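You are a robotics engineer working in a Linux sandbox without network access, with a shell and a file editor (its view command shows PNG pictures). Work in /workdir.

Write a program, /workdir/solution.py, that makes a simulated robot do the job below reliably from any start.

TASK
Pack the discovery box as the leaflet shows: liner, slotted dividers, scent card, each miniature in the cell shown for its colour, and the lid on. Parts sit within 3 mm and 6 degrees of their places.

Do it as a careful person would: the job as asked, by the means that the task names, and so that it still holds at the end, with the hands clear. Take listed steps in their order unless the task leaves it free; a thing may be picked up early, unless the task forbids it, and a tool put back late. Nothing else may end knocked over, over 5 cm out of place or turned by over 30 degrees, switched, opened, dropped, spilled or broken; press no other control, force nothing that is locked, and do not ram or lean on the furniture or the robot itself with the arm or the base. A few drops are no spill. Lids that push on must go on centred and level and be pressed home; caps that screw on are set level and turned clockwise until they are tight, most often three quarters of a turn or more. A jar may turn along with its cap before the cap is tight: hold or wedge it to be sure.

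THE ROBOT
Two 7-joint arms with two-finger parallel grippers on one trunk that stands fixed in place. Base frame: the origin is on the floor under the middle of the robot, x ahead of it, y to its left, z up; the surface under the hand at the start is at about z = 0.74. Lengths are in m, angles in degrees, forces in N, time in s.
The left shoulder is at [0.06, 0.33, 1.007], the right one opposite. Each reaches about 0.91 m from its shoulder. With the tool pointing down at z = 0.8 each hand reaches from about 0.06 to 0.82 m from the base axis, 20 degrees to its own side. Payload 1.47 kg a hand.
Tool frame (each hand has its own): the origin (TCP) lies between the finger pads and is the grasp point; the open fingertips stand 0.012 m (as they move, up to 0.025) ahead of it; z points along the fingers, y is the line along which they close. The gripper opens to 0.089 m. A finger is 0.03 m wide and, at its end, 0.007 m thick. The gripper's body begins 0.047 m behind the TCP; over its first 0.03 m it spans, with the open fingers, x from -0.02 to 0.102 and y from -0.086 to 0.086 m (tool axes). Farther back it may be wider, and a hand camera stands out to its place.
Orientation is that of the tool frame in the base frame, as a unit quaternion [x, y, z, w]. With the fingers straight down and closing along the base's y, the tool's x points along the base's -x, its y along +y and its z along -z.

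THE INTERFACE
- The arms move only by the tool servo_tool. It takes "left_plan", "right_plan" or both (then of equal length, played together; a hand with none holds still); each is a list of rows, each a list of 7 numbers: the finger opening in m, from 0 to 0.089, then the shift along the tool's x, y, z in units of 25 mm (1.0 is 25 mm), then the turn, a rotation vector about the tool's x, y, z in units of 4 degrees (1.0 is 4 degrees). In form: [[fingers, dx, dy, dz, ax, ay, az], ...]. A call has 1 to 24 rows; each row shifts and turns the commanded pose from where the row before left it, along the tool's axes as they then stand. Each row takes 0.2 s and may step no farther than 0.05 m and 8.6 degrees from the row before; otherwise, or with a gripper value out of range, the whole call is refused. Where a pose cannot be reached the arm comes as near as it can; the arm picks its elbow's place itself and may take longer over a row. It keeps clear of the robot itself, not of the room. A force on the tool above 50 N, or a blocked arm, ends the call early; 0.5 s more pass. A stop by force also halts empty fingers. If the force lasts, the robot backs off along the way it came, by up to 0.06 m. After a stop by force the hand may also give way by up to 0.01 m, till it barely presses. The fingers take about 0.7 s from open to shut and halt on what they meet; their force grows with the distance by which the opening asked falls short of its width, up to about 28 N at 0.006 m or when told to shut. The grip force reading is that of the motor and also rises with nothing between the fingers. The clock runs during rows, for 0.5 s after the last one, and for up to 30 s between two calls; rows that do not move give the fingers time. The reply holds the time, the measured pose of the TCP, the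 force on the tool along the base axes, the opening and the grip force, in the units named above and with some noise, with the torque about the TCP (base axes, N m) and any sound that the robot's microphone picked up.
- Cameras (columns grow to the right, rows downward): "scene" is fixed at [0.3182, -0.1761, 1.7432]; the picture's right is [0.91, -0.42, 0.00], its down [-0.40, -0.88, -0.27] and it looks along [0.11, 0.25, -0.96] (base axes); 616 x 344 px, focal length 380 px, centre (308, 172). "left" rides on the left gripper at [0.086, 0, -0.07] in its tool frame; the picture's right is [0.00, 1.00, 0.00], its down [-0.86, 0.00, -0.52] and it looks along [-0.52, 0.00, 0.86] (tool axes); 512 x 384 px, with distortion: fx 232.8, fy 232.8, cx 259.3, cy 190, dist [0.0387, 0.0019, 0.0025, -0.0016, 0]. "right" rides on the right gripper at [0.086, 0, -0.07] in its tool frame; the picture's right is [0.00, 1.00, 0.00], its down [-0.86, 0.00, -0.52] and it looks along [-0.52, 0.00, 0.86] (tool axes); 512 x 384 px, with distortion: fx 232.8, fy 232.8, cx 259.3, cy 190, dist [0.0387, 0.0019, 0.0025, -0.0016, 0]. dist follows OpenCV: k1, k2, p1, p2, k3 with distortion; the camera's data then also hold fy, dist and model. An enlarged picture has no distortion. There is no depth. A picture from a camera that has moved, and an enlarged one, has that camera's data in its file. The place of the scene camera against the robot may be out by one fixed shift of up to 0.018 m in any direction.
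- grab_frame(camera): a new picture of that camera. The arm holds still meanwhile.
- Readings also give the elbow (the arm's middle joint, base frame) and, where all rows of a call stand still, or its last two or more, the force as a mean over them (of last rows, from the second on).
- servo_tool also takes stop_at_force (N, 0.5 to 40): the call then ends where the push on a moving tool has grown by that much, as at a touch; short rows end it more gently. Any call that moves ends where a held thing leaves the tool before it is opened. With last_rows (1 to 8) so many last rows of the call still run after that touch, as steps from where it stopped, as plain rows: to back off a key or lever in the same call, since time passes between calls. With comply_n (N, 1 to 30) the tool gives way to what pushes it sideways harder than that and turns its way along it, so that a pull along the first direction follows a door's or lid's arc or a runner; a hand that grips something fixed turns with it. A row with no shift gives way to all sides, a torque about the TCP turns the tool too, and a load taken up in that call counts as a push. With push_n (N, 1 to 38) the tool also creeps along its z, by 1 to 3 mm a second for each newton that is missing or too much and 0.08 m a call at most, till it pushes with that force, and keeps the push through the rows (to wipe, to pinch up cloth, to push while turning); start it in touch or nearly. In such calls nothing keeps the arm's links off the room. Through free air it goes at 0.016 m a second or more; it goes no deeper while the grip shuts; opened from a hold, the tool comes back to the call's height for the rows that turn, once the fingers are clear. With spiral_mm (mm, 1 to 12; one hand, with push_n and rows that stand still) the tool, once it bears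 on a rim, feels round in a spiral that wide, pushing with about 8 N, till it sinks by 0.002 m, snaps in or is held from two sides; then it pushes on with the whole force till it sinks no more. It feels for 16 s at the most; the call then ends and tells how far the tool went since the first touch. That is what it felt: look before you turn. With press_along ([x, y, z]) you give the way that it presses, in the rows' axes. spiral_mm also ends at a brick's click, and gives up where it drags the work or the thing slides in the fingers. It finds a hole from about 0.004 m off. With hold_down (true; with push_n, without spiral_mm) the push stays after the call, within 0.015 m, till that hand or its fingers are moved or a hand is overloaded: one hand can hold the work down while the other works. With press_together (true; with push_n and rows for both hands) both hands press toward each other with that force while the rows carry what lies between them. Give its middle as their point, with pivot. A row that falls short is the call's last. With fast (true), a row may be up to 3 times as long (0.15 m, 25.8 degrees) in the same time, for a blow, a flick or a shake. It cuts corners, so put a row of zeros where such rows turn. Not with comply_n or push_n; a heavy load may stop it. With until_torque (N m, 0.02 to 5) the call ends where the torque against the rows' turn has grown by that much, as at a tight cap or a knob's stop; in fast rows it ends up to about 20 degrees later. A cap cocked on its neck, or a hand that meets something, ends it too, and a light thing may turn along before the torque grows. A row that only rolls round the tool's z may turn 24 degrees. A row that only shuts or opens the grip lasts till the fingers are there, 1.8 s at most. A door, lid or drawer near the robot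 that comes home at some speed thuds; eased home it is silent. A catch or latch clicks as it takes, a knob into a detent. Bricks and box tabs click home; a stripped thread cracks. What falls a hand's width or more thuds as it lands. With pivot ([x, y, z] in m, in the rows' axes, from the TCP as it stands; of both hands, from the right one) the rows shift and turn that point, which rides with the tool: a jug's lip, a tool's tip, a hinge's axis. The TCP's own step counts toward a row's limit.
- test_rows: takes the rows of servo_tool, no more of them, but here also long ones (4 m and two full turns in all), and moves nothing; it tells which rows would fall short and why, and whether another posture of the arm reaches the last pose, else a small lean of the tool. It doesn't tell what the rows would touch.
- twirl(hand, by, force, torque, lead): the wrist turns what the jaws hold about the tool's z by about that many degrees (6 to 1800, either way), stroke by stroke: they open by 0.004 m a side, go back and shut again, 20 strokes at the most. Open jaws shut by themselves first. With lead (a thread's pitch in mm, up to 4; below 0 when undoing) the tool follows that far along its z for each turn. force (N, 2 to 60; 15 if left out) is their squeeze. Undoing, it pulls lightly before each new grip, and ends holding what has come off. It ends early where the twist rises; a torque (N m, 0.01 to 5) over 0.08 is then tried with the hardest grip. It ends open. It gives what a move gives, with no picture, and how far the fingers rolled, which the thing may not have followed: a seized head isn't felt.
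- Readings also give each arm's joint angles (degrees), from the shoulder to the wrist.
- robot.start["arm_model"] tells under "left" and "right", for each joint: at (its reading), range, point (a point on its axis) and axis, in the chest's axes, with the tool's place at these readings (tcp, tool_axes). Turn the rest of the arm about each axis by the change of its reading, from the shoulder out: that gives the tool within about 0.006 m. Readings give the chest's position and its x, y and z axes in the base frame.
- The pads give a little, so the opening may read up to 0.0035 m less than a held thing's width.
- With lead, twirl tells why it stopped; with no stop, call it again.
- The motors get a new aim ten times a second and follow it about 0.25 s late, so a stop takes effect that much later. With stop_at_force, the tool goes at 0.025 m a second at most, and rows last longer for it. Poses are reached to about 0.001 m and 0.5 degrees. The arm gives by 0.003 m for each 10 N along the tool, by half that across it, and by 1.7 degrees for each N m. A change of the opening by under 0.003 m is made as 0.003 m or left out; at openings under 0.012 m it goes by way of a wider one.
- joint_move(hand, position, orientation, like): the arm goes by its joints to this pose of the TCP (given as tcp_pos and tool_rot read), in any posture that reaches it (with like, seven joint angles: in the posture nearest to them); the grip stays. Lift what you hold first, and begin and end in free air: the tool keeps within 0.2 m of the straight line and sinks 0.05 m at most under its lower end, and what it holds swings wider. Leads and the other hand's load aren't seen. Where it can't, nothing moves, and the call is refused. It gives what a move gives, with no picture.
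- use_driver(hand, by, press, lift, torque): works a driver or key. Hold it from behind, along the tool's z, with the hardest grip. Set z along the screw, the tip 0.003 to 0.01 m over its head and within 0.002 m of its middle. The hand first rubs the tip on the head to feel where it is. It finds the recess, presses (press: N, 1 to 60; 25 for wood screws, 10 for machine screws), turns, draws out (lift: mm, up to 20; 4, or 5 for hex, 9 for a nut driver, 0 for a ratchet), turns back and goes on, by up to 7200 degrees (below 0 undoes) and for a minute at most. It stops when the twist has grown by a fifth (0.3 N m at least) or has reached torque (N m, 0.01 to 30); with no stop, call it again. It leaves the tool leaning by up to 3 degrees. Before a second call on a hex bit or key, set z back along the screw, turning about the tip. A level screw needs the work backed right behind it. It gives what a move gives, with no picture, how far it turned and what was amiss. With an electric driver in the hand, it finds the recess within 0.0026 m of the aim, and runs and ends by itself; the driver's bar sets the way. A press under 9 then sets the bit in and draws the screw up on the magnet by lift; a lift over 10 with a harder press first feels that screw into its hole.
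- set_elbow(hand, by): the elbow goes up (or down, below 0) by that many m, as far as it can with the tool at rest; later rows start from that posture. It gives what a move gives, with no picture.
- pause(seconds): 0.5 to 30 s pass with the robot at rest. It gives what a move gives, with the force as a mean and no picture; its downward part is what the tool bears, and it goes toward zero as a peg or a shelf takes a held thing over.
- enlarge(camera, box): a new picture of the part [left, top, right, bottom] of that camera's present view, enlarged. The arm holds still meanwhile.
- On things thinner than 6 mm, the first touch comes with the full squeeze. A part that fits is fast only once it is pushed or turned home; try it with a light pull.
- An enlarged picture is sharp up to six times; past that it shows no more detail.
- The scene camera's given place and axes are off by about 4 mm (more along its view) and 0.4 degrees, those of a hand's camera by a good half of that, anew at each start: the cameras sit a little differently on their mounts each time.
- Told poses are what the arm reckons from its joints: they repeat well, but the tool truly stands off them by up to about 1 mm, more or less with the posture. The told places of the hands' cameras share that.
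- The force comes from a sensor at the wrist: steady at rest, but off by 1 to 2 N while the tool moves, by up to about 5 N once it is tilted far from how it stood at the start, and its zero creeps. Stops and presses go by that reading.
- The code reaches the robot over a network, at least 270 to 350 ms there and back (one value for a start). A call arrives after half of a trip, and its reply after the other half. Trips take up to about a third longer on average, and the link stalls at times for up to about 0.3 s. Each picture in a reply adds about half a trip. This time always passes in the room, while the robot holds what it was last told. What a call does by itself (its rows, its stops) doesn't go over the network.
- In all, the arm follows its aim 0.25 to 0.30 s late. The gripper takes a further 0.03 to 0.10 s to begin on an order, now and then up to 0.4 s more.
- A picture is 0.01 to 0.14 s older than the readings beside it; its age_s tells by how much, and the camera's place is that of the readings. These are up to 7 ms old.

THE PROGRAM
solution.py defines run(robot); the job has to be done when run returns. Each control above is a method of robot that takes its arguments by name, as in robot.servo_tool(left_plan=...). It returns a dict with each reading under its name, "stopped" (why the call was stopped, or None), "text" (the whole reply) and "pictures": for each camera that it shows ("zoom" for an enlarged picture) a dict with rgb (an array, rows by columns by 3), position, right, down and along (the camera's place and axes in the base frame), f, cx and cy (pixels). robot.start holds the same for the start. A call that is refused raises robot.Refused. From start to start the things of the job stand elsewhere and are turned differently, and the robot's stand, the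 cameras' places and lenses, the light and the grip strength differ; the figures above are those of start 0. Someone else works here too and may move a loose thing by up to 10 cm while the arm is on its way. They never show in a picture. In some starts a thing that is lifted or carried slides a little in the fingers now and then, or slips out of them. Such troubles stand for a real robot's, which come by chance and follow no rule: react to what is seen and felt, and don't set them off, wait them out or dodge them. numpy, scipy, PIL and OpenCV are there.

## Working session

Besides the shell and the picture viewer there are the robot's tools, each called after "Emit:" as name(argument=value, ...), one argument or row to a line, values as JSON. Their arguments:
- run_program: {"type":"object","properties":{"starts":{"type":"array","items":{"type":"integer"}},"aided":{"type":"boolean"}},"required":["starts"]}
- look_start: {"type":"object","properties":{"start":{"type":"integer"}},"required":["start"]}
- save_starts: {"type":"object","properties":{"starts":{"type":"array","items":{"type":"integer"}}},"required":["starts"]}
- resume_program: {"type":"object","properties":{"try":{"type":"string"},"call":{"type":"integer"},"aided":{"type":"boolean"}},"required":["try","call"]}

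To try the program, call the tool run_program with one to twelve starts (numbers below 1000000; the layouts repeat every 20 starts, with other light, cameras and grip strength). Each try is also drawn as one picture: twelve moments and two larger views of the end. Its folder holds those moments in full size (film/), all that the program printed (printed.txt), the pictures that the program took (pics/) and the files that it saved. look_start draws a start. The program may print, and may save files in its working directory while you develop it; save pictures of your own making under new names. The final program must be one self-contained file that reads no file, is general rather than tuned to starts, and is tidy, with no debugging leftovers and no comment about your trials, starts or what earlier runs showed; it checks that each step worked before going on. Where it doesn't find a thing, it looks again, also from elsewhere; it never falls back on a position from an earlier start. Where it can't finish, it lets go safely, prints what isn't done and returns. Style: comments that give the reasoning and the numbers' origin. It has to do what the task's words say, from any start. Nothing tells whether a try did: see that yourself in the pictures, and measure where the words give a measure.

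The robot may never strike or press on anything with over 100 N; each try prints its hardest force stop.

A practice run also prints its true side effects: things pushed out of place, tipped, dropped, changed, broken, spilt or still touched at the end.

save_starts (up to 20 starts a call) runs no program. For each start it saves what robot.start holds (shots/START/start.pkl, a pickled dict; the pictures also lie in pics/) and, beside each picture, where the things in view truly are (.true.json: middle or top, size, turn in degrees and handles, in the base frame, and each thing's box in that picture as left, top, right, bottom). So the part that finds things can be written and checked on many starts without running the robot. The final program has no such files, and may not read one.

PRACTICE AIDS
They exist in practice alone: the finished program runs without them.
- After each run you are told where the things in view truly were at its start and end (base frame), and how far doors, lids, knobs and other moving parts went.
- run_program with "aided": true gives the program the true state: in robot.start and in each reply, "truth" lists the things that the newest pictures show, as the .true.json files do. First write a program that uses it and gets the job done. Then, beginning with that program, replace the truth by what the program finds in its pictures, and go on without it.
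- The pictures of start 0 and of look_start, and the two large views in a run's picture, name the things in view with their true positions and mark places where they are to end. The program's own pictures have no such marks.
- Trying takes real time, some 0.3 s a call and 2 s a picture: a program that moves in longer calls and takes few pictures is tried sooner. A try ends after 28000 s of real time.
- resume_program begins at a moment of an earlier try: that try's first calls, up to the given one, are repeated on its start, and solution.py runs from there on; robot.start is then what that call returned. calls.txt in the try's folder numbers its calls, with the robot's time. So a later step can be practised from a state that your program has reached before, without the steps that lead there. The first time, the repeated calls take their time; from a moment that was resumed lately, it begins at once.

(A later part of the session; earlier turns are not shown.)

```bash
cd /workdir; cat src/c_vision.py
```

```text
# ---------------------------------------------------------------- pictures and outline fitting

# Mixes of R, G, B, of which the best counts. "maroon" and "yellow" are near zero on wood, so
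# shadows barely show in them. "black" is for dark grey against wood, white or maroon.
CHANNEL_MIX = {"light": [(0, 0.3, 0.7)], "maroon": [(1, -1.3, 0)], "yellow": [(0.5, 0.5, -1.6)],
               "black": [(-0.8, -0.2, 0), (-1, 1, 0)]}
CHANNELS = [*CHANNEL_MIX, "any"]

# Hue, half its range, and the ranges of saturation and of brightness (wood is 1), as measured
# in pictures balanced on the table's wood. The first nine are the miniatures' colours.
COLOURS = {
    "red": (2, 10, 0.42, 2, 0.62, 9), "orange": (24, 8, 0.52, 2, 0.7, 9),
    "yellow": (45, 8, 0.52, 2, 0.7, 9), "green": (112, 28, 0.24, 2, 0.4, 9),
    "teal": (180, 22, 0.26, 2, 0.45, 9), "blue": (228, 18, 0.3, 2, 0.45, 9),
    "purple": (272, 24, 0.24, 2, 0.4, 9), "pink": (337, 16, 0.2, 0.5, 0.78, 9),
    "white": (0, 360, -1, 0.17, 0.8, 9),
    "maroon": (352, 18, 0.17, 2, 0.2, 0.95), "gold": (40, 10, 0.52, 2, 0.3, 9),
    "black": (0, 360, -1, 2, -1, 0.42), "wood": (35, 10, 0.22, 0.5, 0.55, 9),
    "mat": (0, 360, -1, 0.15, 0.35, 0.75)}
SCENTS = list(COLOURS)[:9]
WOOD = np.array([1, 0.85, 0.64])  # its colour where paper comes out neutral


def wood_in(rgb):
    """The colour that the table's wood has in a wide picture, or None if it shows too little."""
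    hue, saturation, value = cv2.split(cv2.cvtColor(rgb.astype(np.float32) / 255, cv2.COLOR_RGB2HSV))
    wooden = (abs(hue - 40) < 13) & (abs(saturation - 0.4) < 0.15) & (value > 0.3)
    return np.median(rgb[wooden], 0) if wooden.mean() > 0.05 else None


class View:
    """A picture without distortion, with the pose of its camera and the solids that are known
    to stand in the way."""

    def __init__(self, picture, mount_error=np.eye(4), solids=(), wood=180 * WOOD):
        self.rgb = picture["rgb"]
        self.focal = np.array([picture["f"], picture.get("fy", picture["f"])], float)
        self.centre = np.array([picture["cx"], picture["cy"]], float)
        if picture.get("dist") is not None:
            K = np.array([[self.focal[0], 0, self.centre[0]], [0, self.focal[1], self.centre[1]],
                          [0, 0, 1]])
            self.rgb = cv2.undistort(self.rgb, K, np.array(picture["dist"], float))
        axes = np.column_stack([picture[k] for k in ("right", "down", "along")])
        self.told = pose(1000 * np.array(picture["position"]),
                         np.degrees(Rotation.from_matrix(axes).as_rotvec()))
        self.pose = self.told @ mount_error
        self.solids, self.wood = list(solids), wood
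        self.smooth = cv2.GaussianBlur(self.rgb.astype(np.float32), (0, 0), 0.6)
        self.image = self.smooth * (180 / max(float(np.percentile(self.smooth.max(2), 85)), 20))

    @property
    def eye(self):
        return self.pose[:3, 3]

    def project(self, points):
        c = apply(inverse(self.pose), points)
        return c[..., :2] / np.maximum(c[..., 2:], 1) * self.focal + self.centre

    def inside(self, pixels, margin=0):
        size = np.array(self.rgb.shape[1::-1])
        return np.all((pixels >= margin) & (pixels <= size - 1 - margin), axis=-1)

    def sample(self, image, points):
        """The image's values at an array (rows x columns x 3) of points."""
        return cv2.remap(image, self.project(points).astype(np.float32), None, cv2.INTER_LINEAR)

    @cached_property
    def open(self):
        """1 where the picture shows the room rather than the hand or what it holds."""
        height, width = self.rgb.shape[:2]
        pixels = np.dstack(np.meshgrid(np.arange(0, width, 4), np.arange(0, height, 4)))
        rays = np.dstack([(pixels - self.centre) / self.focal, np.ones(pixels.shape[:2])])
        free = ~hidden(apply(self.pose, 400 * rays.reshape(-1, 3)), self.eye, self.solids)
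        free = cv2.resize(free.reshape(rays.shape[:2]).astype(np.float32), (width, height))
        return cv2.erode(free * self.rgb.any(2), np.ones((7, 7)))

    @cached_property
    def hsv(self):
        return cv2.cvtColor((self.smooth * WOOD / self.wood).astype(np.float32), cv2.COLOR_RGB2HSV)


def likeness(hsv, colour, shaded=False):
    """From 0 to 1, how well pixels have a colour; the borders of its ranges are soft. The ranges
    are for faces that look up; `shaded` lets in flanks too, except where they would be just grey."""
    middle, reach, palest, deepest, darkest, lightest = COLOURS[colour]
    darkest *= 1 if not shaded else 0.75 if colour == "white" else 0.4
    hue, saturation, value = np.moveaxis(hsv, -1, 0)
    margins = [(reach - abs(wrap(hue - middle))) / 4, (saturation - palest) / 0.08,
               (deepest - saturation) / 0.08, (value - darkest) / 0.1, (lightest - value) / 0.1]
    return np.clip(np.minimum.reduce(margins) + 0.5, 0, 1).astype(np.float32)


class TableMap:
    """Views laid over each other on a level grid, to spot things by their colour patterns."""
    cell = 2.0

    def __init__(self, views, low, high):
        self.views, self.layers = views, {}
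        x, y = np.meshgrid(*(np.arange(a, b, self.cell) for a, b in zip(low, high)))
        self.points = np.dstack([x, y, np.full(x.shape, TABLE)])

    def layer(self, colour, height):
        """In what share of the views the points at this height have the colour."""
        if (colour, height) not in self.layers:
            points, total, seen = self.points + height * Z, 0, 0
            for view in self.views:
                # Glare pales what is seen from straight above, and flat views smear it.
                slope = np.linalg.norm((points - view.eye)[..., :2], axis=2) / (view.eye[2] - TABLE)
                weight = np.interp(slope, (0.1, 0.3, 1, 1.5), (0.3, 1, 1, 0))
                weight *= view.sample(view.open, points)
                total += weight * view.sample(likeness(view.hsv, colour), points)
                seen += weight
            self.layers[colour, height] = (total / np.maximum(seen, 0.2)).astype(np.float32)
        return self.layers[colour, height]

    def spot(self, shape, allowed, turns):
        """The pose where the shape's pattern fits best, and its score: about 1 for a clear find."""
        reach = np.ceil((np.abs(shape.extent[:, 0]).max() * 1.2 + 35) / self.cell)
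        x, y = np.meshgrid(*2 * [np.arange(-reach, reach + 1) * self.cell])
        best = (None, -np.inf)
        for yaw in turns:
            cos, sin = np.cos(np.radians(yaw)), np.sin(np.radians(yaw))
            kernels = {}
            for weight, colour, height, region in shape.pattern:
                mask = region(cos * x + sin * y, cos * y - sin * x)
                kernels[colour, height] = kernels.get((colour, height), 0) + weight * mask / mask.sum()
            score = sum(cv2.filter2D(self.layer(*key), -1, kernel) for key, kernel in kernels.items())
            score[~allowed] = -np.inf
            cell = np.unravel_index(score.argmax(), score.shape)
            if score[cell] > best[1]:
                best = (upright(*self.points[cell], yaw), score[cell])
        return best


class Edges:
    """The visible edge samples of a shape at pose T in one view, and the contrast that the
    picture shows across each of them, up to `reach` mm to either side."""

    def __init__(self, view, shape, T, reach):
        table = np.array(shape.outline(apply(inverse(T), view.eye))).reshape(-1, 12)
        points = apply(T, table[:, :3])
        along, inward = table[:, 3:6] @ T[:3, :3].T, table[:, 6:9] @ T[:3, :3].T
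        across = unit(np.cross(along, points - view.eye))
        across *= np.where(np.sum(across * inward, 1) < 0, -1, 1)[:, None]
        points -= across * table[:, 11:]
        solids = view.solids + [(T, solid) for solid in shape.solids]
        keep = view.inside(view.project(points), 4) & ~hidden(points, view.eye, solids)
        self.points, self.across, table = points[keep], across[keep], table[keep]
        self.view, self.count = view, int(keep.sum())
        if not self.count:
            return
        self.pixel = np.median(apply(inverse(view.pose), self.points)[:, 2]) / view.focal[0]
        self.step = self.pixel / 2
        half = int(reach / self.step) + 4
        self.offsets = np.arange(-half + 1, half) * self.step
        line = self.points[:, None] + np.outer(np.arange(-half, half + 1), self.step)[None] \
            * self.across[:, None]
        profile = sum(view.sample(view.image, line + k * self.pixel * along[keep][:, None])
                      for k in (-1.5, 0, 1.5)) / 3
        slope = profile[:, 2:] - profile[:, :-2]
        self.contrast = np.linalg.norm(slope, axis=2) / 1.7
        for index, mixes in enumerate(CHANNEL_MIX.values()):
            rows = table[:, 9] == index
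            self.contrast[rows] = (slope[rows] @ np.transpose(mixes)).max(2) * table[rows, 10:11]

    def rates(self, pivot):
        """How far each sample moves across its edge per mm and degree of motion about `pivot`."""
        turn = np.radians(np.cross(self.points - pivot[:3, 3], self.across))
        return np.hstack([self.across @ pivot[:3, :3], turn @ pivot[:3, :3]])

    def votes(self, blur):
        """Contrast squashed to 0..1, so that no strong stray edge outvotes several true ones."""
        strength = np.maximum(self.contrast, 0)
        votes = ndimage.maximum_filter1d(strength / (strength + 8), 1 + 2 * int(blur / self.step), 1)
        return ndimage.gaussian_filter1d(votes, max(0.5 * blur / self.step, 0.5), 1)

    def nearest(self, reach):
        """Offset to each sample's best edge, and whether it stands out from the grain."""
        c = self.contrast
        peak = np.zeros(c.shape, bool)
        peak[:, 1:-1] = (c[:, 1:-1] >= c[:, 2:]) & (c[:, 1:-1] > c[:, :-2]) & (c[:, 1:-1] > 2.5)
        merit = peak * np.sqrt(np.abs(c)) * np.exp(-(self.offsets / reach) ** 2)
        j = np.clip(merit.argmax(1), 1, c.shape[1] - 2)
        rows = np.arange(self.count)
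        left, top, right = c[rows, j - 1], c[rows, j], c[rows, j + 1]
        fine = np.clip(0.5 * (left - right) / np.minimum(left - 2 * top + right, -1e-6), -1, 1)
        return self.offsets[j] + fine * self.step, peak[rows, j]


class Fit:
    """A fitted pose; `matched` is the share of the outline that lies on edges in the pictures."""

    def __init__(self, T, matched=0.0, count=0):
        self.pose, self.matched, self.count = T, matched, count
        self.merit = matched * count / (count + 20)  # a few samples match too easily


def moved_about(pivot, motion):
    return pivot @ pose(motion[:3], motion[3:]) @ inverse(pivot)


def search_grid(views, shape, T, pivot, spread):
    """The best start for a fit, from a grid over the three least certain freedoms."""
    seen = [e for e in (Edges(view, shape, T, 0) for view in views) if e.count]
    if not seen:
        return T
    lever = np.percentile(np.abs(np.vstack([e.rates(pivot) for e in seen])), 85, axis=0)
    span = 2.5 * spread * lever
    blur = max(span.max() / 10, 0.4)
    axes = [np.zeros(1)] * 6
    for k in np.argsort(-span)[:3]:
        axes[k] = np.linspace(-2.5, 2.5, 1 + 2 * int(np.ceil(1.5 * span[k] / blur))) * spread[k]
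    grid = np.array(list(itertools.product(*axes)))
    score = np.zeros(len(grid))
    for edges in (Edges(e.view, shape, T, 2.5 * span.max() + 1) for e in seen):
        votes = edges.votes(blur)
        for rates, row in zip(edges.rates(pivot), votes):
            score += np.interp(grid @ rates, edges.offsets, row, left=0, right=0)
    score *= 1 - 0.01 * np.sum((grid / spread) ** 2, 1)
    return moved_about(pivot, grid[score.argmax()]) @ T


def refine(views, shape, T, guess, spread, pivot, mount_spread=None):
    """Pull the outline from T onto the nearest edges, with ever shorter reach. With mount_spread
    the views' common camera mount is corrected too."""
    sigma = spread if mount_spread is None else np.r_[spread, mount_spread]
    for reach in (2.0, 1.4, 1.0, 0.7, 0.5, 0.5):
        rates, offsets, scales, count = [], [], [], 0
        for view in views:
            scale = max(reach, 2 * np.linalg.norm(T[:3, 3] - view.eye) / view.focal[0])
            edges = Edges(view, shape, T, 1.5 * scale)
            count += edges.count
            if edges.count:
                offset, found = edges.nearest(scale)
                J = edges.rates(pivot)
                if mount_spread is not None:
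                    J = np.hstack([J, -edges.rates(view.pose)])
                rates.append(J[found])
                offsets.append(offset[found])
                scales.append(np.full(found.sum(), scale))
        if count < 8:
            return Fit(guess)
        J, offset, scale = np.vstack(rates), np.concatenate(offsets), np.concatenate(scales)
        so_far = inverse(pivot) @ T @ inverse(guess) @ pivot
        state = np.r_[so_far[:3, 3], turn_of(so_far)]
        if mount_spread is not None:
            mount = inverse(views[0].told) @ views[0].pose
            state = np.r_[state, mount[:3, 3], turn_of(mount)]
        motion = np.zeros(len(sigma))
        for _ in range(4):
            # Neighbouring samples err together, so each counts as good to 0.7 only.
            weight = 1 / (0.7 * (1 + (2 * (offset - J @ motion) / scale) ** 2)) ** 2
            motion = np.linalg.solve(J.T @ (J * weight[:, None]) + np.diag(sigma ** -2.0),
                                     J.T @ (weight * offset) - state / sigma ** 2)
        T = moved_about(pivot, motion[:6]) @ T
        if mount_spread is not None:
            for view in views:
                view.pose = view.pose @ pose(motion[6:9], motion[9:])
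    return Fit(T, np.sum(np.abs(offset - J @ motion) < 0.6 * scale) / count, count / len(views))


def fit(views, shape, guess, spread, pivot=None, thorough=True):
    """Fit a shape's outline to the views. `spread` is how far (one sigma, in shift and turn about
    `pivot`) the true pose may be from the guess."""
    spread = np.array(spread, float)
    pivot = guess if pivot is None else pivot
    best = refine(views, shape, search_grid(views, shape, guess, pivot, spread), guess, spread, pivot)
    # A rim has two edges, and a side may have caught on the wrong one: shake it loose.
    for shake in np.vstack([np.diag(spread), -np.diag(spread)]) * 2:
        if thorough and best.matched < 0.95:
            other = refine(views, shape, moved_about(pivot, shake) @ best.pose, guess, spread, pivot)
            best = other if other.merit > best.merit + 0.02 else best
    return best


def fit_turned(views, shape, guesses, spread, pivot=None):
    """The best fit from several guesses."""
    rough = max((fit(views, shape, guess, spread, pivot, thorough=False) for guess in guesses),
                key=lambda result: result.merit)
    return fit(views, shape, rough.pose, spread, pivot)


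def colour_blobs(views, colour, points):
    """For a solid grid of points 3 apart, how well the views agree on a small blob of a colour."""
    shares, seen = [], 0
    flat = points.reshape(len(points), -1, 3)
    for view in views:
        open_ = view.sample(view.open, flat)
        shares.append(open_ * view.sample(likeness(view.hsv, colour), flat) + 0.3 * (1 - open_))
        seen += open_
    hull = (np.prod(shares, 0) ** (2 / len(views)) * (seen > 1.5)).reshape(points.shape[:3])
    return ndimage.gaussian_filter(hull, 2.5) - 1.5 * ndimage.gaussian_filter(hull, 8)


class Patch:
    """The colours that a view shows round a point, at 2 mm a pixel."""
    grid = np.dstack(np.meshgrid(*2 * [np.arange(-40, 41)]))

    def __init__(self, view, point, colour):
        self.toward = unit(view.eye - point)
        right = unit(np.cross(self.toward, view.pose[:3, 1]))
        self.axes = np.column_stack([right, np.cross(self.toward, right)]) / 2
        points = point + self.grid @ (4 * self.axes.T)
        self.open = view.sample(view.open, points)
        self.layers = [self.open * view.sample(likeness(view.hsv, c, True), points)
                       for c in (colour, "white")]

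    def scores(self, shape, R, shifts):
        """How well the shape, turned by R and with its middle so shifted, explains the patch."""
        masks = np.zeros((3, 49, 49), np.float32)  # its colour, white, and all of it
        toward = self.toward @ R
        faces = sorted(shape.faces, key=lambda face: face[2].mean(0) @ toward)
        for layer, normal, corners in faces:
            # Glass that is seen at a flat angle mirrors the table instead of showing the core.
            weight = 1 if normal is None else np.clip((normal @ toward - 0.3) / 0.4, 0, 1)
            pixels = 16 * (24 + (corners - shape.middle * Z) @ R.T @ self.axes)
            hull = cv2.convexHull(pixels.astype(np.int32))
            for k, mask in enumerate(masks):
                if weight or k == 2:
                    cv2.fillConvexPoly(mask, hull, float(k == 2 or weight * (k == layer)), shift=4)
        halo = cv2.dilate(masks[2], np.ones((7, 7))) - masks[2]
        score = (cv2.filter2D(self.layers[0], -1, masks[0] - 0.5 * halo)
                 + cv2.filter2D(self.layers[1], -1, 1.5 * masks[1])
                 - cv2.filter2D(self.open, -1, 0.35 * (masks[0] + 1.5 * masks[1])))
        return ndimage.map_coordinates(score, (40 + shifts @ self.axes).T[::-1], order=1)


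def fit_fallen(views, shape, point):
    """Fit a miniature in any attitude within 30 of a point. Its colours, tried in all attitudes
    about 15 degrees apart, give the likeliest poses; its edges decide between them."""
    patches = [Patch(view, point, shape.colour) for view in views]
    shifts = np.array(list(itertools.product(np.arange(-30, 31, 3.0), repeat=3)))
    shifts = shifts[shifts[:, 2] + point[2] > TABLE + shape.half - 3]
    found = []
    for tilt, roll in itertools.product((0, 20, 40, 60, 75, 90, 105, 125, 150, 180), (0, 30, 60)):
        for heading in np.linspace(0, 360, int(24 * np.sin(np.radians(tilt))) + 1, endpoint=False):
            T = upright(yaw=heading) @ pose(turn=(0, tilt, 0)) @ upright(yaw=roll)
            score = sum(patch.scores(shape, T[:3, :3], shifts) for patch in patches)
            level = tilt == 0 or (tilt, roll) == (90, 0)
            found.append((-score.max() * (1.1 if level else 1),
                          pose(point + shifts[score.argmax()]) @ T @ upright(z=-shape.middle)))
    # From above, its colours hardly tell how a standing one is turned.
    standing = [found[0][1] @ upright(yaw=turn) for turn in shape.guesses]
    fits = [fit_turned(views, shape, standing, (2, 2, 2, 1.5, 1.5, 5), found[0][1] @ upright(z=45))]
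    fits += [fit(views, shape, T, (1.5, 1.5, 1.5, 5, 5, 8), T @ upright(z=25), thorough=rank < 3)
             for rank, (_, T) in enumerate(sorted(found, key=lambda option: option[0])[:8])]
    best = max(fits[1:], key=lambda result: result.merit)
    best = fit(views, shape, best.pose, (1, 1, 1, 3, 3, 4), best.pose @ upright(z=25))
    return best if best.merit > fits[0].merit + 0.05 else fits[0]
```

```bash
cd /workdir; cat src/d_arm.py; cat src/dev_hooks.py; cat drop.py
```

```text
# ---------------------------------------------------------------- the arms

OPEN = 88.8
CARRY = TABLE + 165  # the TCP's height in transit: a held part clears all on the table by 25
REST_JOINTS = [-15, -40, 0, 136, 0, 84, -15]  # elbow up, hand down, all rolls near their middle


@cache
def hand_points(gap):
    """Points on the gripper's body, its camera and its fingers, in the tool frame."""
    inner, tip = gap / 2, finger_tip(gap)
    blocks = [(block((-35, 35), (-65, 65), (-160, -45)), (2, 6, 7)),
              (block((60, 112), (-22, 22), (-100, -63)), (3, 3, 2))]
    for s in (-1, 1):
        blocks += [(block((-15, 15), (s * inner, s * (inner + 7.5)), (tip - 30, tip)), (3, 2, 3)),
                   (block((-8, 8), (s * inner, s * (inner + 14)), (tip - 30, tip - 6)), (2, 2, 2))]
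    return np.array([point for solid, counts in blocks
                     for point in itertools.product(*map(np.linspace, *solid, counts))])


class Arm:
    def __init__(self, robot, side):
        self.robot, self.side, self.reading = robot, side, robot.start
        self.aim = self.pose  # the controller's commanded pose, from which rows count
        self.opening = OPEN
        self.load, self.load_width = None, 0.0
        self.lens = View(robot.start["pictures"][side])
        self.wood = self.lens.wood
        self.lens_distortion = robot.start["pictures"][side].get("dist", np.zeros(5))
        self.mount = inverse(self.pose) @ self.lens.told
        self.mount_error = np.eye(4)
        model = robot.start["arm_model"][side]
        joints = 1000 * np.array(model["point"])
        self.shoulder = joints[0] + 1000 * np.array(robot.start["chest position"])
        self.stretch = np.linalg.norm(joints[3] - joints[0]) + np.linalg.norm(joints[4] - joints[3])
        roll_axis, to_tcp = np.array(model["axis"][6]), 1000 * np.array(model["tcp"]) - joints[4]
        self.hand_length = abs(to_tcp @ roll_axis)
        self.wrist_offset = np.linalg.norm(np.cross(to_tcp, roll_axis))
        self.mirror = 1 if side == "left" else -1
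        self.rest = tool_down((330, 400 * self.mirror, TABLE + 320), 180)

    # --- readings

    @property
    def pose(self):
        T = pose(1000 * np.array(self.reading[self.side + "_tcp_pos"]))
        T[:3, :3] = Rotation.from_quat(self.reading[self.side + "_tool_rot"]).as_matrix()
        return T

    @property
    def gap(self):
        return 1000 * self.reading[self.side + "_finger_gap"]

    @property
    def joints(self):
        return self.reading[self.side + "_joint angles"]

    @property
    def force(self):
        return np.array(self.reading[self.side + "_contact_force"])

    def solids(self):
        """Pads, ribs and links of the fingers and the gripper's body, each 1 oversize."""
        inner, tip = self.gap / 2 - 0.5, finger_tip(self.gap) + 1
        blocks = [block((-32, 32), (-70, 70), (-160, -40))]
        for s in (-1, 1):
            blocks += [block((-16, 16), (s * inner, s * (inner + 8.5)), (-20, tip)),
                       block((-9, 9), (s * inner, s * (inner + 15)), (-20, tip - 5)),
                       block((-15, 15), (s * inner, s * (inner + 55)), (-47, tip - 40))]
        return [(self.pose, b) for b in blocks]

    # --- what the arm can reach

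    def bearing(self, T):
        return np.degrees(np.arctan2(T[1, 3] - self.shoulder[1], T[0, 3] - self.shoulder[0]))

    def slack(self, T):
        """How far from fully stretched the arm is with the tool at T."""
        flange = T[:3, 3] - self.hand_length * T[:3, 2] - self.shoulder
        ahead = flange @ T[:3, 2]
        aside = np.linalg.norm(flange - ahead * T[:3, 2])
        return self.stretch - np.hypot(ahead, aside - self.wrist_offset)

    def roll(self, T):
        """The last joint's angle at T with the elbow up: zero with the camera facing outward."""
        return self.mirror * wrap(yaw_of(T) - self.bearing(T) - 180)

    # --- moving

    def play(self, poses, opening=None, **options):
        """Run through the poses. Returns why the robot stopped early, or None."""
        self.opening = self.opening if opening is None else min(opening, OPEN)
        for first in range(0, len(poses), 24):
            rows, before = [], self.aim
            for T in poses[first:first + 24]:
                step = inverse(before) @ T
                rows.append([float(v) for v in (self.opening / 1000, *step[:3, 3] / 25,
                                                *turn_of(step) / 4)])
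                before = T
            self.reading = self.robot.servo_tool(**{self.side + "_plan": rows}, **options)
            self.aim = before
            if self.reading["stopped"]:
                self.aim = self.pose
            self.check_load()
            if self.reading["stopped"]:
                return self.reading["stopped"]
        return None

    def check_load(self):
        """A load that is lost between two calls shows only in the fingers having shut."""
        if self.load and (self.gap < max(self.load_width - 8, 0.5)
                          or "left the tool" in (self.reading["stopped"] or "")):
            thing = self.load
            self.let_go(None)
            raise Dropped(f"the {thing.name} slipped out of the fingers")

    def let_go(self, carrier):
        self.load.ride_on(carrier)
        self.load = None

    @property
    def twist(self):
        """The shoulder's and forearm's rolls wind up on servo moves; their limit is 175."""
        return max(abs(self.joints[0]), abs(self.joints[2]), 1.5 * abs(self.joints[4]))

    def untwist(self):
        self.reading = self.robot.joint_move(
            hand=self.side, position=list(self.rest[:3, 3] / 1000), like=REST_JOINTS,
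            orientation=list(Rotation.from_matrix(self.rest[:3, :3]).as_quat()))
        self.aim = self.pose

    def follow_reading(self, share):
        """Correct the reckoned commanded pose by part of what the arm reports."""
        error = inverse(self.aim) @ self.pose
        self.aim = self.aim @ pose(share * error[:3, 3], share * turn_of(error))

    def path(self, start, goal, roll, speed):
        """Rows from start to goal that ease in and out, turning the way the last joint allows."""
        swing = wrap(self.bearing(goal) - self.bearing(start))
        turn = min((wrap(yaw_of(goal) - yaw_of(start)) + k for k in (-360, 0, 360)),
                   key=lambda d: abs(roll + self.mirror * (d - swing)) + 0.05 * abs(d))
        turned = upright(yaw=turn) @ start
        lean = turn_of(inverse(turned) @ goal)
        shift = goal[:3, 3] - start[:3, 3]
        # Easing peaks at 1.5 times the mean step; a row may turn 8.6 degrees.
        count = int(max(np.linalg.norm(shift) / speed, (abs(turn) + np.linalg.norm(lean)) / 5.5)) + 2
        poses = []
        for t in np.arange(1, count + 1) / count:
            t = t * t * (3 - 2 * t)
            T = upright(yaw=t * turn) @ start @ pose(turn=t * lean)
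            T[:3, 3] = start[:3, 3] + t * shift
            poses.append(T)
        return poses, roll + self.mirror * (turn - swing)

    def move(self, *goals, opening=None, speed=30.0):
        """Go through free air to each goal in turn."""
        poses, start, roll = [], self.aim, self.joints[6]
        for goal in goals:
            if max(difference(start, goal)) > 0.05 or not poses:
                more, roll = self.path(start, goal, roll, speed)
                poses, start = poses + more, goal
        stopped = self.play(poses, opening)
        off, turned = difference(self.pose, goals[-1])
        if stopped or off > 4 or turned > 2:
            self.aim = self.pose
            raise Short(f"the {self.side} hand did not arrive ({stopped or f'{off:.0f} mm short'})")
        self.follow_reading(0.5)

    def feel_to(self, goal, force, step):
        """A straight move that ends at a touch. The stop comes 0.25 s late, so rows of `step` mm
        add about 4 N per mm. Returns how far short of the goal the hand ended."""
        start = self.aim
        count = max(1, int(np.ceil(difference(start, goal)[0] / step)))
        whole = inverse(start) @ goal
        poses = [start @ pose(t * whole[:3, 3], t * turn_of(whole))
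                 for t in np.arange(1, count + 1) / count]
        stopped = self.play(poses, stop_at_force=force)
        short = (goal[:3, 3] - self.pose[:3, 3]) @ unit(goal[:3, 3] - start[:3, 3])
        return max(short, 0.01) if stopped else 0.0

    def grip(self, opening):
        self.play([self.aim], opening)

    # --- the hand's camera

    def looking_at(self, point, distance, yaw, lean):
        """The tool pose that has `point` a little above the middle of the picture, clear of the
        fingers: the camera looks 31 degrees off their direction, the point lies 27 off."""
        T = tool_down((0, 0, 0), yaw, lean)
        ray = np.array([-np.sin(np.radians(27)), 0, np.cos(np.radians(27))])
        T[:3, 3] = point - apply(T, self.mount[:3, 3] + distance * ray)
        return T

    def picture(self, points=None):
        """A new picture, enlarged as far as it goes while it still holds the points."""
        height, width = self.lens.rgb.shape[:2]
        if points is not None:
            seen = apply(inverse(self.pose @ self.mount @ self.mount_error), points)
            flat = seen[:, :2] / np.maximum(seen[:, 2:], 1)
            radial = 1 + self.lens_distortion[0] * np.minimum(np.sum(flat ** 2, 1, keepdims=True), 2)
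            pixels = np.clip(flat * radial * self.lens.focal + self.lens.centre, 0, (width, height))
            low, high = pixels.min(0), pixels.max(0)
            half = np.array([width, height]) / 2 * max(*(high - low) / (width, height), 1 / 6)
            middle = np.clip((low + high) / 2, half, (width, height) - half)
            if half[0] < 0.43 * width:
                box = [int(round(v)) for v in (*(middle - half), *(middle + half))]
                reply = self.robot.enlarge(camera=self.side, box=box)
                return View(reply["pictures"]["zoom"], self.mount_error, self.solids(), self.wood)
        picture = self.robot.grab_frame(camera=self.side)["pictures"][self.side]
        wood = wood_in(picture["rgb"])
        self.wood = self.wood if wood is None else wood
        return View(picture, self.mount_error, self.solids(), self.wood)




# ======================= development hooks (not part of the final program)
import pickle, os, time as _time
_N=[0]; _LOG=[]
def _log(*a):
    with open('log.txt','a') as f: _print(*a,file=f)
_print=print
def print(*a,**k):
    _print(*a,**k); _log('>>',*a)
def overlay(view,shape,T,im=None):
    if im is None: im=view.rgb[:,:,::-1].copy()
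    e=Edges(view,shape,T,1.5)
    if e.count:
        sc=max(0.5,2*e.pixel)
        off,found=e.nearest(sc)
        for u,o,f in zip(view.project(e.points),off,found):
            cv2.circle(im,tuple((u*16).astype(int).tolist()),12,(0,255,0) if f and abs(o)<0.6*sc else (255,0,255),-1,cv2.LINE_AA,4)
    return im
def fmt(T): return f'[{T[0,3]:.1f} {T[1,3]:.1f} {T[2,3]:.1f} yaw {yaw_of(T):.1f} tilt {min(tilt_of(T),180-tilt_of(T)):.1f}]' if T is not None else 'None'
def fmt6(D): return np.round(np.r_[D[:3,3],turn_of(D)],2).tolist()
_CALL=[0]; _DEPTH=[0]; _TRUTH=[None]
def _flush(): pass
def _save(kind,r,views,shape,guess,spread,pivot,note=''):
    _N[0]+=1; nm=type(shape).__name__; pv=guess if pivot is None else pivot
    if r.pose is None: return
    _log(f'   {kind}{_N[0]:03d} {nm} m={r.matched:.2f} n={r.count:.0f} {fmt(r.pose)} d={fmt6(inverse(pv)@r.pose@inverse(guess)@pv)} {note}')
    os.makedirs('fits',exist_ok=True)
    if kind=='fallen': nm='Fallen'
    cv2.imwrite(f'fits/{_N[0]:03d}_{nm}.jpg',np.hstack([overlay(v,shape,r.pose) for v in views[-3:]]),[1,88])
    attrs={k:v for k,v in vars(shape).items() if k in('length','colour')}; attrs['n']=len(getattr(shape,'plates',[]))
    pickle.dump(dict(views=[dict(rgb=cv2.imencode('.jpg',v.rgb,[1,97,cv2.IMWRITE_JPEG_SAMPLING_FACTOR,cv2.IMWRITE_JPEG_SAMPLING_FACTOR_444])[1],focal=v.focal,centre=v.centre,told=v.told,pose=v.pose,solids=v.solids,wood=v.wood) for v in views],shape=type(shape).__name__,attrs=attrs,guess=guess,spread=spread,pivot=pivot,result=r.pose,matched=r.matched,truth=_TRUTH[0]),open(f'fits/{_N[0]:03d}_{nm}.pkl','wb'))
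def _outer(f,after):
    def g(*a,**k):
        _DEPTH[0]+=1
        try: r=f(*a,**k)
        finally: _DEPTH[0]-=1
        if not _DEPTH[0]: after(r,*a,**k)
        return r
    return g
def _tr(shape):
    return [f"TRUE {t['centre']} yaw {t['yaw']} tilt {t['tilt']}" for t in (_TRUTH[0] or []) if t['name']==getattr(shape,'colour','')+' miniature']
fit=_outer(fit,lambda r,views,shape,guess,spread,pivot=None,thorough=True:_save('fit',r,views,shape,guess,spread,pivot))
fit_turned=_outer(fit_turned,lambda r,views,shape,guesses,spread,pivot=None:_save('fit',r,views,shape,min(guesses,key=lambda g:difference(g,r.pose)[1]),spread,pivot))
fit_fallen=_outer(fit_fallen,lambda r,views,shape,point:_save('fallen',r,views,shape,pose(point),None,None,f'mid {apply(r.pose,(0,0,28)).round(0)} axis {r.pose[:3,2].round(2)} {_tr(shape)}'))
refine=_outer(refine,lambda r,views,*a,**k:_log(f'   mount m={r.matched:.2f}',fmt6(inverse(views[0].told)@views[0].pose)))
_feel=Arm.feel_to
def feel_to(self,goal,force,step):
    f0=self.force; z0=self.aim[2,3]; r=_feel(self,goal,force,step)
    _log(f'   feel {self.side[0]} {z0:.0f}>{goal[2,3]:.0f} short={r:.1f} err={np.round(self.pose[:3,3]-goal[:3,3],1).tolist()} dF={np.round(self.force-f0,1).tolist()} gap={self.gap:.1f} c{_CALL[0]}')
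    return r
Arm.feel_to=feel_to
_spot=TableMap.spot
def spot(self,shape,allowed,turns):
    _flush(); T,s=_spot(self,shape,allowed,turns); _log(f'   spot {type(shape).__name__} {getattr(shape,"colour","")} {s:.2f} {fmt(T)}'); return T,s
TableMap.spot=spot
def _trace(name):
    f=getattr(Packer,name)
    def g(self,*a,**k):
        _flush()
        _log(name,*[x.name if isinstance(x,Thing) else x.side if isinstance(x,Arm) else '' for x in a],f'c{_CALL[0]}',*[f'j={[round(j) for j in x.joints]} {fmt(x.pose)}' for x in a if isinstance(x,Arm)])
        try: return f(self,*a,**k)
        finally: _flush()
    setattr(Packer,name,g)
for _n in _TRACE if '_TRACE' in globals() else ('overview','locate','locate_miniature','examine','calibrate','read_leaflet','pick','set_down','put_aside','pack','press','line_up'):
    if hasattr(Packer,_n): _trace(_n)
_plan=Packer.plan
def plan(self,thing,seat):
    t=_time.process_time(); a,g,p=_plan(self,thing,seat)
    _log(f'   plan {a.side} span {thing.shape.span(g)} tool {fmt(thing.pose@g)} effort {self.effort(a,thing,thing.pose,g):.1f} place {fmt(p)} {_time.process_time()-t:.0f}s'); return a,g,p
Packer.plan=plan
_blobs=Packer.blobs
def blobs(self,*a):
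    for p in _blobs(self,*a): _log('   blob',p); yield p
Packer.blobs=blobs
class _Spy:
    def __init__(s,r): s._r=r; s.start=r.start; s.Refused=r.Refused
    def __getattr__(s,n):
        f=getattr(s._r,n)
        def g(**k):
            r=f(**k); _CALL[0]+=1
            if r.get('truth'): _TRUTH[0]=r['truth']
            if r.get('stopped') and 'as much as was asked' not in r['stopped']: _log(f'   STOP c{_CALL[0]}',r['stopped'][:200],r['left_tcp_pos'],r['right_tcp_pos'],r['left_finger_gap'],r['right_finger_gap'])
            if n=='joint_move': _log('   joint_move',r[k['hand']+'_joint angles'],r[k['hand']+'_tcp_pos'],f'c{_CALL[0]}')
            for l in r.get('text','').split('\n'):
                if 'sound' in l or 'heard' in l or 'microphone' in l: _log(f'   SOUND c{_CALL[0]}',l[:120])
            return r
        return g
_run=run
def run(robot):
    t0=_time.time()
    try: _run(_Spy(robot))
    except Exception:
        import traceback; print(traceback.format_exc()[-900:])
    finally: _flush(); _log(f'real {_time.time()-t0:.0f}s cpu {_time.process_time():.0f}s')



# ======================= practice: let chosen things fall on the way to the box
_rng=np.random.default_rng(int(1e5*np.abs(np.array(_SEED if '_SEED' in globals() else 0)).sum()))
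_DROP=dict(done=set())
_line_up=Packer.line_up
def line_up(self,arm,seat):
    th=arm.load
    if 'rng' not in _DROP: _DROP['rng']=np.random.default_rng(int(abs(self.box.pose[0,3])*1000))
    rng=_DROP['rng']
    if th.name not in _DROP['done'] and _WHICH(self,th,rng):
        _DROP['done'].add(th.name)
        cost,turned=self.best_seat(arm,th.shape,inverse(th.local),seat)
        foot=self.base.pose@turned; goal=raised(foot,TABLE+72-foot[2,3])@inverse(th.local)
        for o in self.arms:
            if o is not arm: self.park(o)
        poses=[]; start=arm.aim; roll=arm.joints[6]
        for g in [raised(T,max(CARRY-T[2,3],0)) for T in (arm.aim,goal)]+[goal]:
            more,roll=arm.path(start,g,roll,30); poses+=more; start=g
        k=int(rng.integers(2,len(poses)))
        w=arm.gap; arm.load=None
        if k>20: arm.play(poses[:k-20]); poses=poses[k-20:]; k=20
        rows=[]; before=arm.aim
        for i,T in enumerate(poses[:k+3]):
            st=inverse(before)@T; rows.append([float(v) for v in (0 if i<k else (w+14)/1000,*st[:3,3]/25,*turn_of(st)/4)]); before=T
        arm.reading=arm.robot.servo_tool(**{arm.side+'_plan':rows}); arm.aim=arm.pose; arm.grip(w+14); arm.move(raised(arm.aim,20)); arm.grip(0)
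        _log(f'DROP {th.name} at {fmt(arm.pose)} k={k}/{len(poses)}')
        arm.load=th; arm.check_load()
    return _line_up(self,arm,seat)
Packer.line_up=line_up
_pack=Packer.pack
def pack(self,thing,seat):
    try: _pack(self,thing,seat)
    except Trouble as e:
        if not isinstance(thing.shape,Miniature) or self.left.load or self.right.load: raise
        print('FAILED',thing.name,e)
Packer.pack=pack
def _WHICH(self,th,rng): return isinstance(th.shape,Miniature) and len(_DROP['done'])<4 and rng.random()<0.5
```

```bash
cd /workdir; sed -n 1,340p src/e_job.py
```

```text
# ---------------------------------------------------------------- the bench: what is where

def cheapest(options):
    """Of tuples that begin with a cost, the one with the lowest."""
    return min(options, key=lambda option: option[0], default=(np.inf,))


class Bench:
    """The things on the table, and moving the arms among them."""

    def __init__(self, robot):
        self.arms = self.left, self.right = Arm(robot, "left"), Arm(robot, "right")
        self.leaflet, self.lid = Thing("leaflet", Leaflet()), Thing("lid", Lid())
        self.box, self.liner = Thing("box", Box()), Thing("liner", Liner())
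        self.plates = []
        self.rack = Thing("rack", Rack(self.plates))
        self.plates += [Thing(name, shape, upright(0, y, z), self.rack) for name, shape, y, z in (
            ("first black divider", BLACK_DIVIDER, -60, 12),
            ("second black divider", BLACK_DIVIDER, -30, 12),
            ("first yellow divider", YELLOW_DIVIDER, 0, 12),
            ("second yellow divider", YELLOW_DIVIDER, 30, 12), ("scent card", CARD, 60, 4))]
        self.miniatures = {c: Thing(c + " miniature", Miniature(c)) for c in SCENTS}
        # In this order they are spotted: what is found first rules out its place for the rest.
        self.things = [self.leaflet, self.lid, self.box, self.rack, self.liner,
                       *self.miniatures.values(), *self.plates]
        self.base = self.box  # what the next part is set into or onto
        self.table = self.bare = None

    def around(self, thing):
        """The other things whose places are known and that no hand holds."""
        return [other for other in self.things
                if other is not thing and other.known and other.carrier not in self.arms]

    def strain(self, arm, T):
        """How awkward a tool pose is: about 0.1 if easy, infinite if it cannot be done."""
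        lean = 180 - tilt_of(T)
        slack = min(arm.slack(T), arm.slack(raised(T, max(CARRY - T[2, 3], 0))))
        if slack < 6 or lean > 80 or abs(arm.roll(T)) > 150 or not self.is_clear(T):
            return np.inf
        # What stands beyond our table is unknown, so a low hand should not hang over its edge.
        hand = apply(T, hand_points(OPEN))
        overhang = -self.table.inset(hand[hand[:, 2] < TABLE + 140]).min(initial=0)
        across = max(-arm.mirror * T[1, 3], 0)
        return (arm.roll(T) / 130) ** 4 + 8 / slack + overhang / 30 + across / 300

    def effort(self, arm, thing, T, grip):
        """The strain of gripping a thing at T, and more the nearer the hand comes to all else."""
        tool = T @ grip
        hand = apply(tool, hand_points(thing.shape.span(grip) + 8))
        if 180 - tilt_of(tool) > 62 or hand[:, 2].min() < TABLE + 2:
            return np.inf
        cost = self.strain(arm, tool)
        if cost < np.inf and thing not in self.plates:
            room = min(other.distance(hand) for other in self.around(thing))
            cost += np.interp(room, (-10, 0, 3, 10), (40, 6, 1, 0))
        return cost

    def is_clear(self, T):
        """Whether the hand stays 15 away from the leaflet."""
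        x, y, z = apply(inverse(self.leaflet.pose @ Leaflet.board) @ T, hand_points(OPEN)).T
        return not np.any((abs(x) < 225) & (y > -15) & (z < 315))

    def go(self, arm, goal, opening=None):
        """Take an arm somewhere over the table, with the other one out of its way. An arm that
        has wound itself up to a joint's limit gets there from its rest posture."""
        for other in self.arms:
            if other is not arm or (arm.twist > 150 and not arm.load):
                self.park(other)
        try:
            self.travel(arm, goal, opening)
        except Short:
            self.park(arm, force=True)
            self.travel(arm, goal, opening)

    def travel(self, arm, goal, opening=None):
        """Rise to carrying height, cross over and come down; if the leaflet is in the way, cross
        by way of a point nearer to the robot."""
        up, over = (raised(T, max(CARRY - T[2, 3], 0)) for T in (arm.aim, goal))
        route = [up, over, goal]
        if self.table and not all(map(self.is_clear, arm.path(up, over, arm.joints[6], 30)[0])):
            nearer = up.copy()
            nearer[:3, 3] = (self.leaflet.pose[0, 3] - 200, (up[1, 3] + over[1, 3]) / 2, CARRY + 40)
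            route.insert(1, nearer)
        arm.move(*route, opening=opening)

    def park(self, arm, force=False):
        if difference(arm.aim, arm.rest)[0] > 10:
            try:
                self.travel(arm, arm.rest)
            except Short:
                if arm.pose[2, 3] < CARRY + 60:  # too low for a move by the joints
                    raise
                force = True
            force = force or arm.twist > 90
        if force:
            arm.untwist()


class Lookout(Bench):
    """Finding things with the hands' cameras."""

    def picture(self, arm, points=None):
        view = arm.picture(points)
        view.solids += arm.load.solids() if arm.load else []
        return view

    def overview(self, shift=0.0):
        """Views that cover the whole table, taken with the free hands."""
        views = []
        for arm in self.arms:
            if not arm.load:
                m = arm.mirror
                for x, y, lean in ((380, 270, 20), (630, 250, 30), (460 + 40 * m, 0, 30 + 5 * m)):
                    self.go(arm, tool_down((x - shift, y * m, TABLE + 330), 180, lean), OPEN)
                    views.append(arm.picture())
        return views

    def survey(self, shift=0.0):
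        """Spot all that stands on the table before the work begins."""
        chart = TableMap(self.overview(shift), *WORKPLACE)
        # The table is the rectangle round all wide stretches of wood.
        wood, mat = (ndimage.binary_opening(chart.layer(colour, 0) > 0.7, np.ones((21, 21)))
                     for colour in ("wood", "mat"))
        middle, size, yaw = cv2.minAreaRect(chart.points[wood][:, :2].astype(np.float32))
        self.table = Thing("table", Shape(), upright(*middle, TABLE, yaw))
        self.table.shape.extent = block(*(np.array([-0.5, 0.5]) * s for s in (*size, 0)))
        loose = [thing for thing in self.things if thing.carrier is None]
        for i, thing in enumerate(loose):
            self.spot(thing, chart, loose[:i], thing.shape.turns)
        # What is not wood, mat or the place of a part is someone else's thing: keep 45 from it.
        ours = (chart.layer("wood", 0) + chart.layer("mat", 0) * ndimage.binary_dilation(mat, iterations=25)) > 0.6
        for thing in self.around(self.leaflet):
            ours |= thing.inset(chart.points) > -30
        ours = ndimage.binary_closing(ours, iterations=2)
        self.bare = chart.points[ndimage.distance_transform_edt(ours) * chart.cell > 45][::23]
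        return [thing.name for thing in loose if not thing.known]

    def spot(self, thing, chart, others, turns):
        """Update a thing's pose from its colour pattern, away from the others' places."""
        allowed = self.table.inset(chart.points) > (60 if thing is self.leaflet else 5)
        for other in others:
            if other is not thing and other.known and other.carrier is None:
                allowed &= other.inset(chart.points) < -8
        T, score = chart.spot(thing.shape, allowed, turns)
        if score < 0.3:
            return False
        thing.pose = raised(T, 1 + (Box.floor if self.box.carrier is thing else 0))
        return True

    def spot_near(self, thing, view, radius, turns):
        middle, reach = thing.pose[:2, 3], radius + np.abs(thing.shape.extent[:, 0]).max() + 40
        before = thing.pose
        if self.spot(thing, TableMap([view], middle - reach, middle + reach), self.things[:5], turns) \
                and np.linalg.norm(thing.pose[:2, 3] - middle) < radius:
            return True
        thing.pose = before
        return False

    def viewpoints(self, point, arm, distance):
        """Tool poses for looking at a point, as (strain, pose). Upright or leaning by 55, the
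        camera looks down at 27 degrees off the vertical."""
        found = []
        for yaw, lean in itertools.product(range(0, 360, 30), (0, 55)):
            T = arm.looking_at(point, distance + 0.8 * lean, yaw, lean)
            found.append((self.strain(arm, T) + lean / 100, T))
        return [option for option in found if option[0] < np.inf]

    def look_round(self, point, distance, radius, count):
        """Views of a point from several sides, by the free hand that gets round it best."""
        def ease(arm):
            return sum(1 / (1 + cost) for cost, _ in self.viewpoints(point, arm, distance))
        arm = max((arm for arm in self.arms if not arm.load), key=ease)
        views, options = [], self.viewpoints(point, arm, distance)

        def likeness_of_ray(T):
            return max((unit(apply(T, arm.mount[:3, 3]) - point) @ unit(view.eye - point)
                        for view in views), default=0)
        while options and len(views) < count:
            _, T = cheapest((cost + 12 * likeness_of_ray(T) + difference(T, arm.aim)[1] / 300, T)
                            for cost, T in options)
            self.go(arm, T, OPEN)
            views.append(arm.picture(point + corners_of(np.zeros((2, 3)), radius)))
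        return views

    def measure(self, thing, arm):
        """Fit a thing from where the hand is. Returns the view, or None if it isn't there."""
        shape, before = thing.shape, thing.pose
        view = self.picture(arm, thing.corners(25))
        turns = shape.turns if shape.symmetry == 4 else yaw_of(before) + np.arange(-8, 9, 2)
        self.spot_near(thing, view, 25, turns)  # glare may hide its colour; then start from before
        best = fit_turned([view], shape, [thing.pose @ upright(yaw=turn) for turn in shape.guesses],
                          shape.spread)
        thing.pose = best.pose if best.merit > 0.6 else before
        return view if best.merit > 0.6 else None

    def look_at(self, thing, arms, distance, tried=()):
        """Take the first arm that can to an easy, untried viewpoint. Returns the arm, or None."""
        cost, *choice = cheapest(
            (cost + rank + sum(difference(T, old)[1] < 45 for old in tried), arm, T)
            for rank, arm in enumerate(arms) if not arm.load
            for cost, T in self.viewpoints(thing.middle, arm, distance))
        if cost == np.inf:
            return None
        self.go(*choice, OPEN)
        return choice[0]

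    def locate(self, thing, arms):
        """Measure a large thing from close by. If it is not where it was, look round there from
        higher up, and then over the whole table. Returns the close view."""
        tried = []
        for attempt in range(5):
            arm = self.look_at(thing, arms, 250, tried)
            if arm:
                tried.append(arm.aim)
                view = self.measure(thing, arm)
                if view:
                    return view
                print(f"The {thing.name} is not where it was; looking for it.")
                self.look_at(thing, [arm], 380)
                if attempt != 2 and self.spot_near(thing, self.picture(arm), 150, thing.shape.turns):
                    continue
            chart = TableMap(self.overview(20 * attempt), *WORKPLACE)
            self.spot(thing, chart, self.things[:5], thing.shape.turns)
        raise Lost(f"the {thing.name} was not found")

    def locate_in_rack(self, plate, arms):
        """A plate has 3 of play along its slot and leans a little, so it gets a fit of its own."""
        view = self.locate(self.rack, arms)
        view.solids += [(self.rack.pose, Rack.extent)]
        view.solids += [solid for other in self.plates if other is not plate
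                        and other.carrier is self.rack for solid in other.solids()]
        result = fit([view], plate.shape, plate.pose, (1.5, 0.5, 0.2, 1.5, 0.2, 0.7),
                     plate.pose @ upright(z=12))
        if result.matched < 0.6:
            raise Lost(f"the {plate.name} is not in its slot")
        plate.pose = result.pose

    def locate_miniature(self, thing, arms):
        """One view is enough for a miniature that still stands where it stood. Any other is
        sought by its colour, first nearby and then all over the table, in any attitude."""
        if thing.settled:
            arm = self.look_at(thing, arms, 200)
            if arm and self.measure(thing, arm):
                return
            print(f"The {thing.name} is not as it was; looking for it.")
        elif self.examine(thing, thing.middle, self.look_round(thing.middle, 210, 60, 1)):
            return
        for attempt in range(3):
            if attempt == 0:
                views = self.look_round(thing.middle, 340, 300, 3)
                region = thing.middle[:2] - 200, thing.middle[:2] + 200
            else:
                views, region = self.overview(40 * attempt - 40), WORKPLACE
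            for point in self.blobs(thing, views, region, 3):
                if self.examine(thing, point):
                    return
        raise Lost(f"the {thing.name} was not found")

    def blobs(self, thing, views, region, count):
        """The likeliest places of a miniature by its colour; none on the leaflet's drawings or
        inside another miniature."""
        axes = [np.arange(low, high, 3.0) for low, high in zip((*region[0], TABLE), (*region[1], TABLE + 95))]
        points = np.stack(np.meshgrid(*axes, indexing="ij"), -1)
        score = colour_blobs(views, thing.shape.colour, points)
        score[(self.table.inset(points) < 0) | (self.leaflet.inset(points) > 10)] = 0
        for other in self.miniatures.values():
            if other is not thing:
                score[np.linalg.norm(points - other.middle, axis=-1) < 20] = 0
        for _ in range(count):
            if score.max() > 0.03:
                point = points.reshape(-1, 3)[score.argmax()]
                score[np.linalg.norm(points - point, axis=-1) < 45] = 0
                yield point

    def examine(self, thing, point, views=None):
        """Look at a place from three sides and fit the miniature there, if it is there."""
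        if views is not None and not list(self.blobs(thing, 2 * views, (point[:2] - 25, point[:2] + 25), 1)):
            return False
        views = self.look_round(point, 210, 55, 3)
        result = fit_fallen(views, thing.shape, point) if len(views) == 3 else Fit(None)
        if result.merit > 0.6:
            thing.pose, thing.settled = result.pose, tilt_of(result.pose) < 5 and result.pose[2, 3] < TABLE + 5
        return result.merit > 0.6

    def calibrate(self, arm):
        """A hand's camera sits up to 3 mm off its told place. Views of one thing from several
        sides only agree once that is allowed for."""
        def ease(thing):
            return sum(cost < 1 for cost, _ in self.viewpoints(thing.middle, arm, 250))
        for thing in sorted((self.liner, self.lid, self.box), key=ease, reverse=True):
            views, used = [self.locate(thing, [arm])], [arm.aim]
            for _ in range(3):
                _, T = cheapest((30 * cost - min(difference(T, old)[1] for old in used), T)
                                for cost, T in self.viewpoints(thing.middle, arm, 250))
                self.go(arm, T)
                used.append(T)
                views.append(self.picture(arm, thing.corners(10)))
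            spread = np.array((3, 3, 1, 1, 1, 2), float)
            start = fit(views, thing.shape, thing.pose, spread, thorough=False).pose
            result = refine(views, thing.shape, start, thing.pose, spread, thing.pose,
                            mount_spread=(2.5, 2.5, 2.5, 0.05, 0.05, 0.05))
            if result.matched > 0.85:
                thing.pose, arm.mount_error = result.pose, inverse(views[0].told) @ views[0].pose
                return
        raise Trouble(f"the {arm.side} camera could not be calibrated")

    def read_leaflet(self):
        """The colours of the nine cells, row by row from the card, out of the drawing "from above"."""
        shape = self.leaflet.shape
        for yaw, lean in ((0, 75), (15, 68), (-15, 68), (0, 55)):
            middle = apply(self.leaflet.pose, shape.drawn(0, 0))
            heading = yaw_of(self.leaflet.pose) - 90 + yaw
            arm = min(self.arms, key=lambda a: self.strain(a, a.looking_at(middle, 300, heading, lean)))
            self.go(arm, arm.looking_at(middle, 300, heading, lean))
            view = arm.picture(middle + corners_of(np.zeros((2, 3)), 45))
            frame = fit([view], shape, self.leaflet.pose, (4, 4, 1, 0.3, 0.3, 1),
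                        upright(*middle, yaw_of(self.leaflet.pose)))
            # Each dot is a cap 14 wide; the paper beside the drawing is the reference for white.
            spots = [[shape.drawn(x + dx, y - Liner.offset + dy) for dx in (-2, 2) for dy in (-2, 2)]
                     for x, y in CELLS]
            paper = [[shape.drawn(x, y) for x in (-75, 75) for y in (-30, 30)]]
            rgb = np.median(view.sample(view.smooth, apply(frame.pose, spots + paper)), 1)
            hsv = cv2.cvtColor((1.2 * rgb[None, :9] / rgb[9]).astype(np.float32), cv2.COLOR_RGB2HSV)
            match = np.array([likeness(hsv[0], colour) for colour in SCENTS]).T
            cells, colours = optimize.linear_sum_assignment(-match)
            if frame.matched > 0.7 and np.sort(match[cells, colours])[1] > 0.5:
                return [SCENTS[k] for k in colours]
        raise Trouble("the leaflet could not be read")

    def measure_held(self, arm, view):
        """Fit the load, which may have slid or turned between the pads."""
        thing, pads = arm.load, arm.pose @ pose((0, 0, finger_tip(arm.gap) - 6))
        view.solids = arm.solids()
        spread = np.array([1.2, 0.6, 1.2, 0.3, 1.2, 2.5 if thing.shape.symmetry == 4 else 0.4])
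        best = fit([view], thing.shape, thing.pose, spread, pads)
        if best.matched < 0.8:
            wider = fit([view], thing.shape, thing.pose, spread * (3, 1, 3, 1, 4, 2), pads)
            best = wider if wider.matched > best.matched + 0.05 else best
        if best.matched < 0.5:
            raise Trouble(f"the {thing.name} does not sit in the fingers as it should")
```

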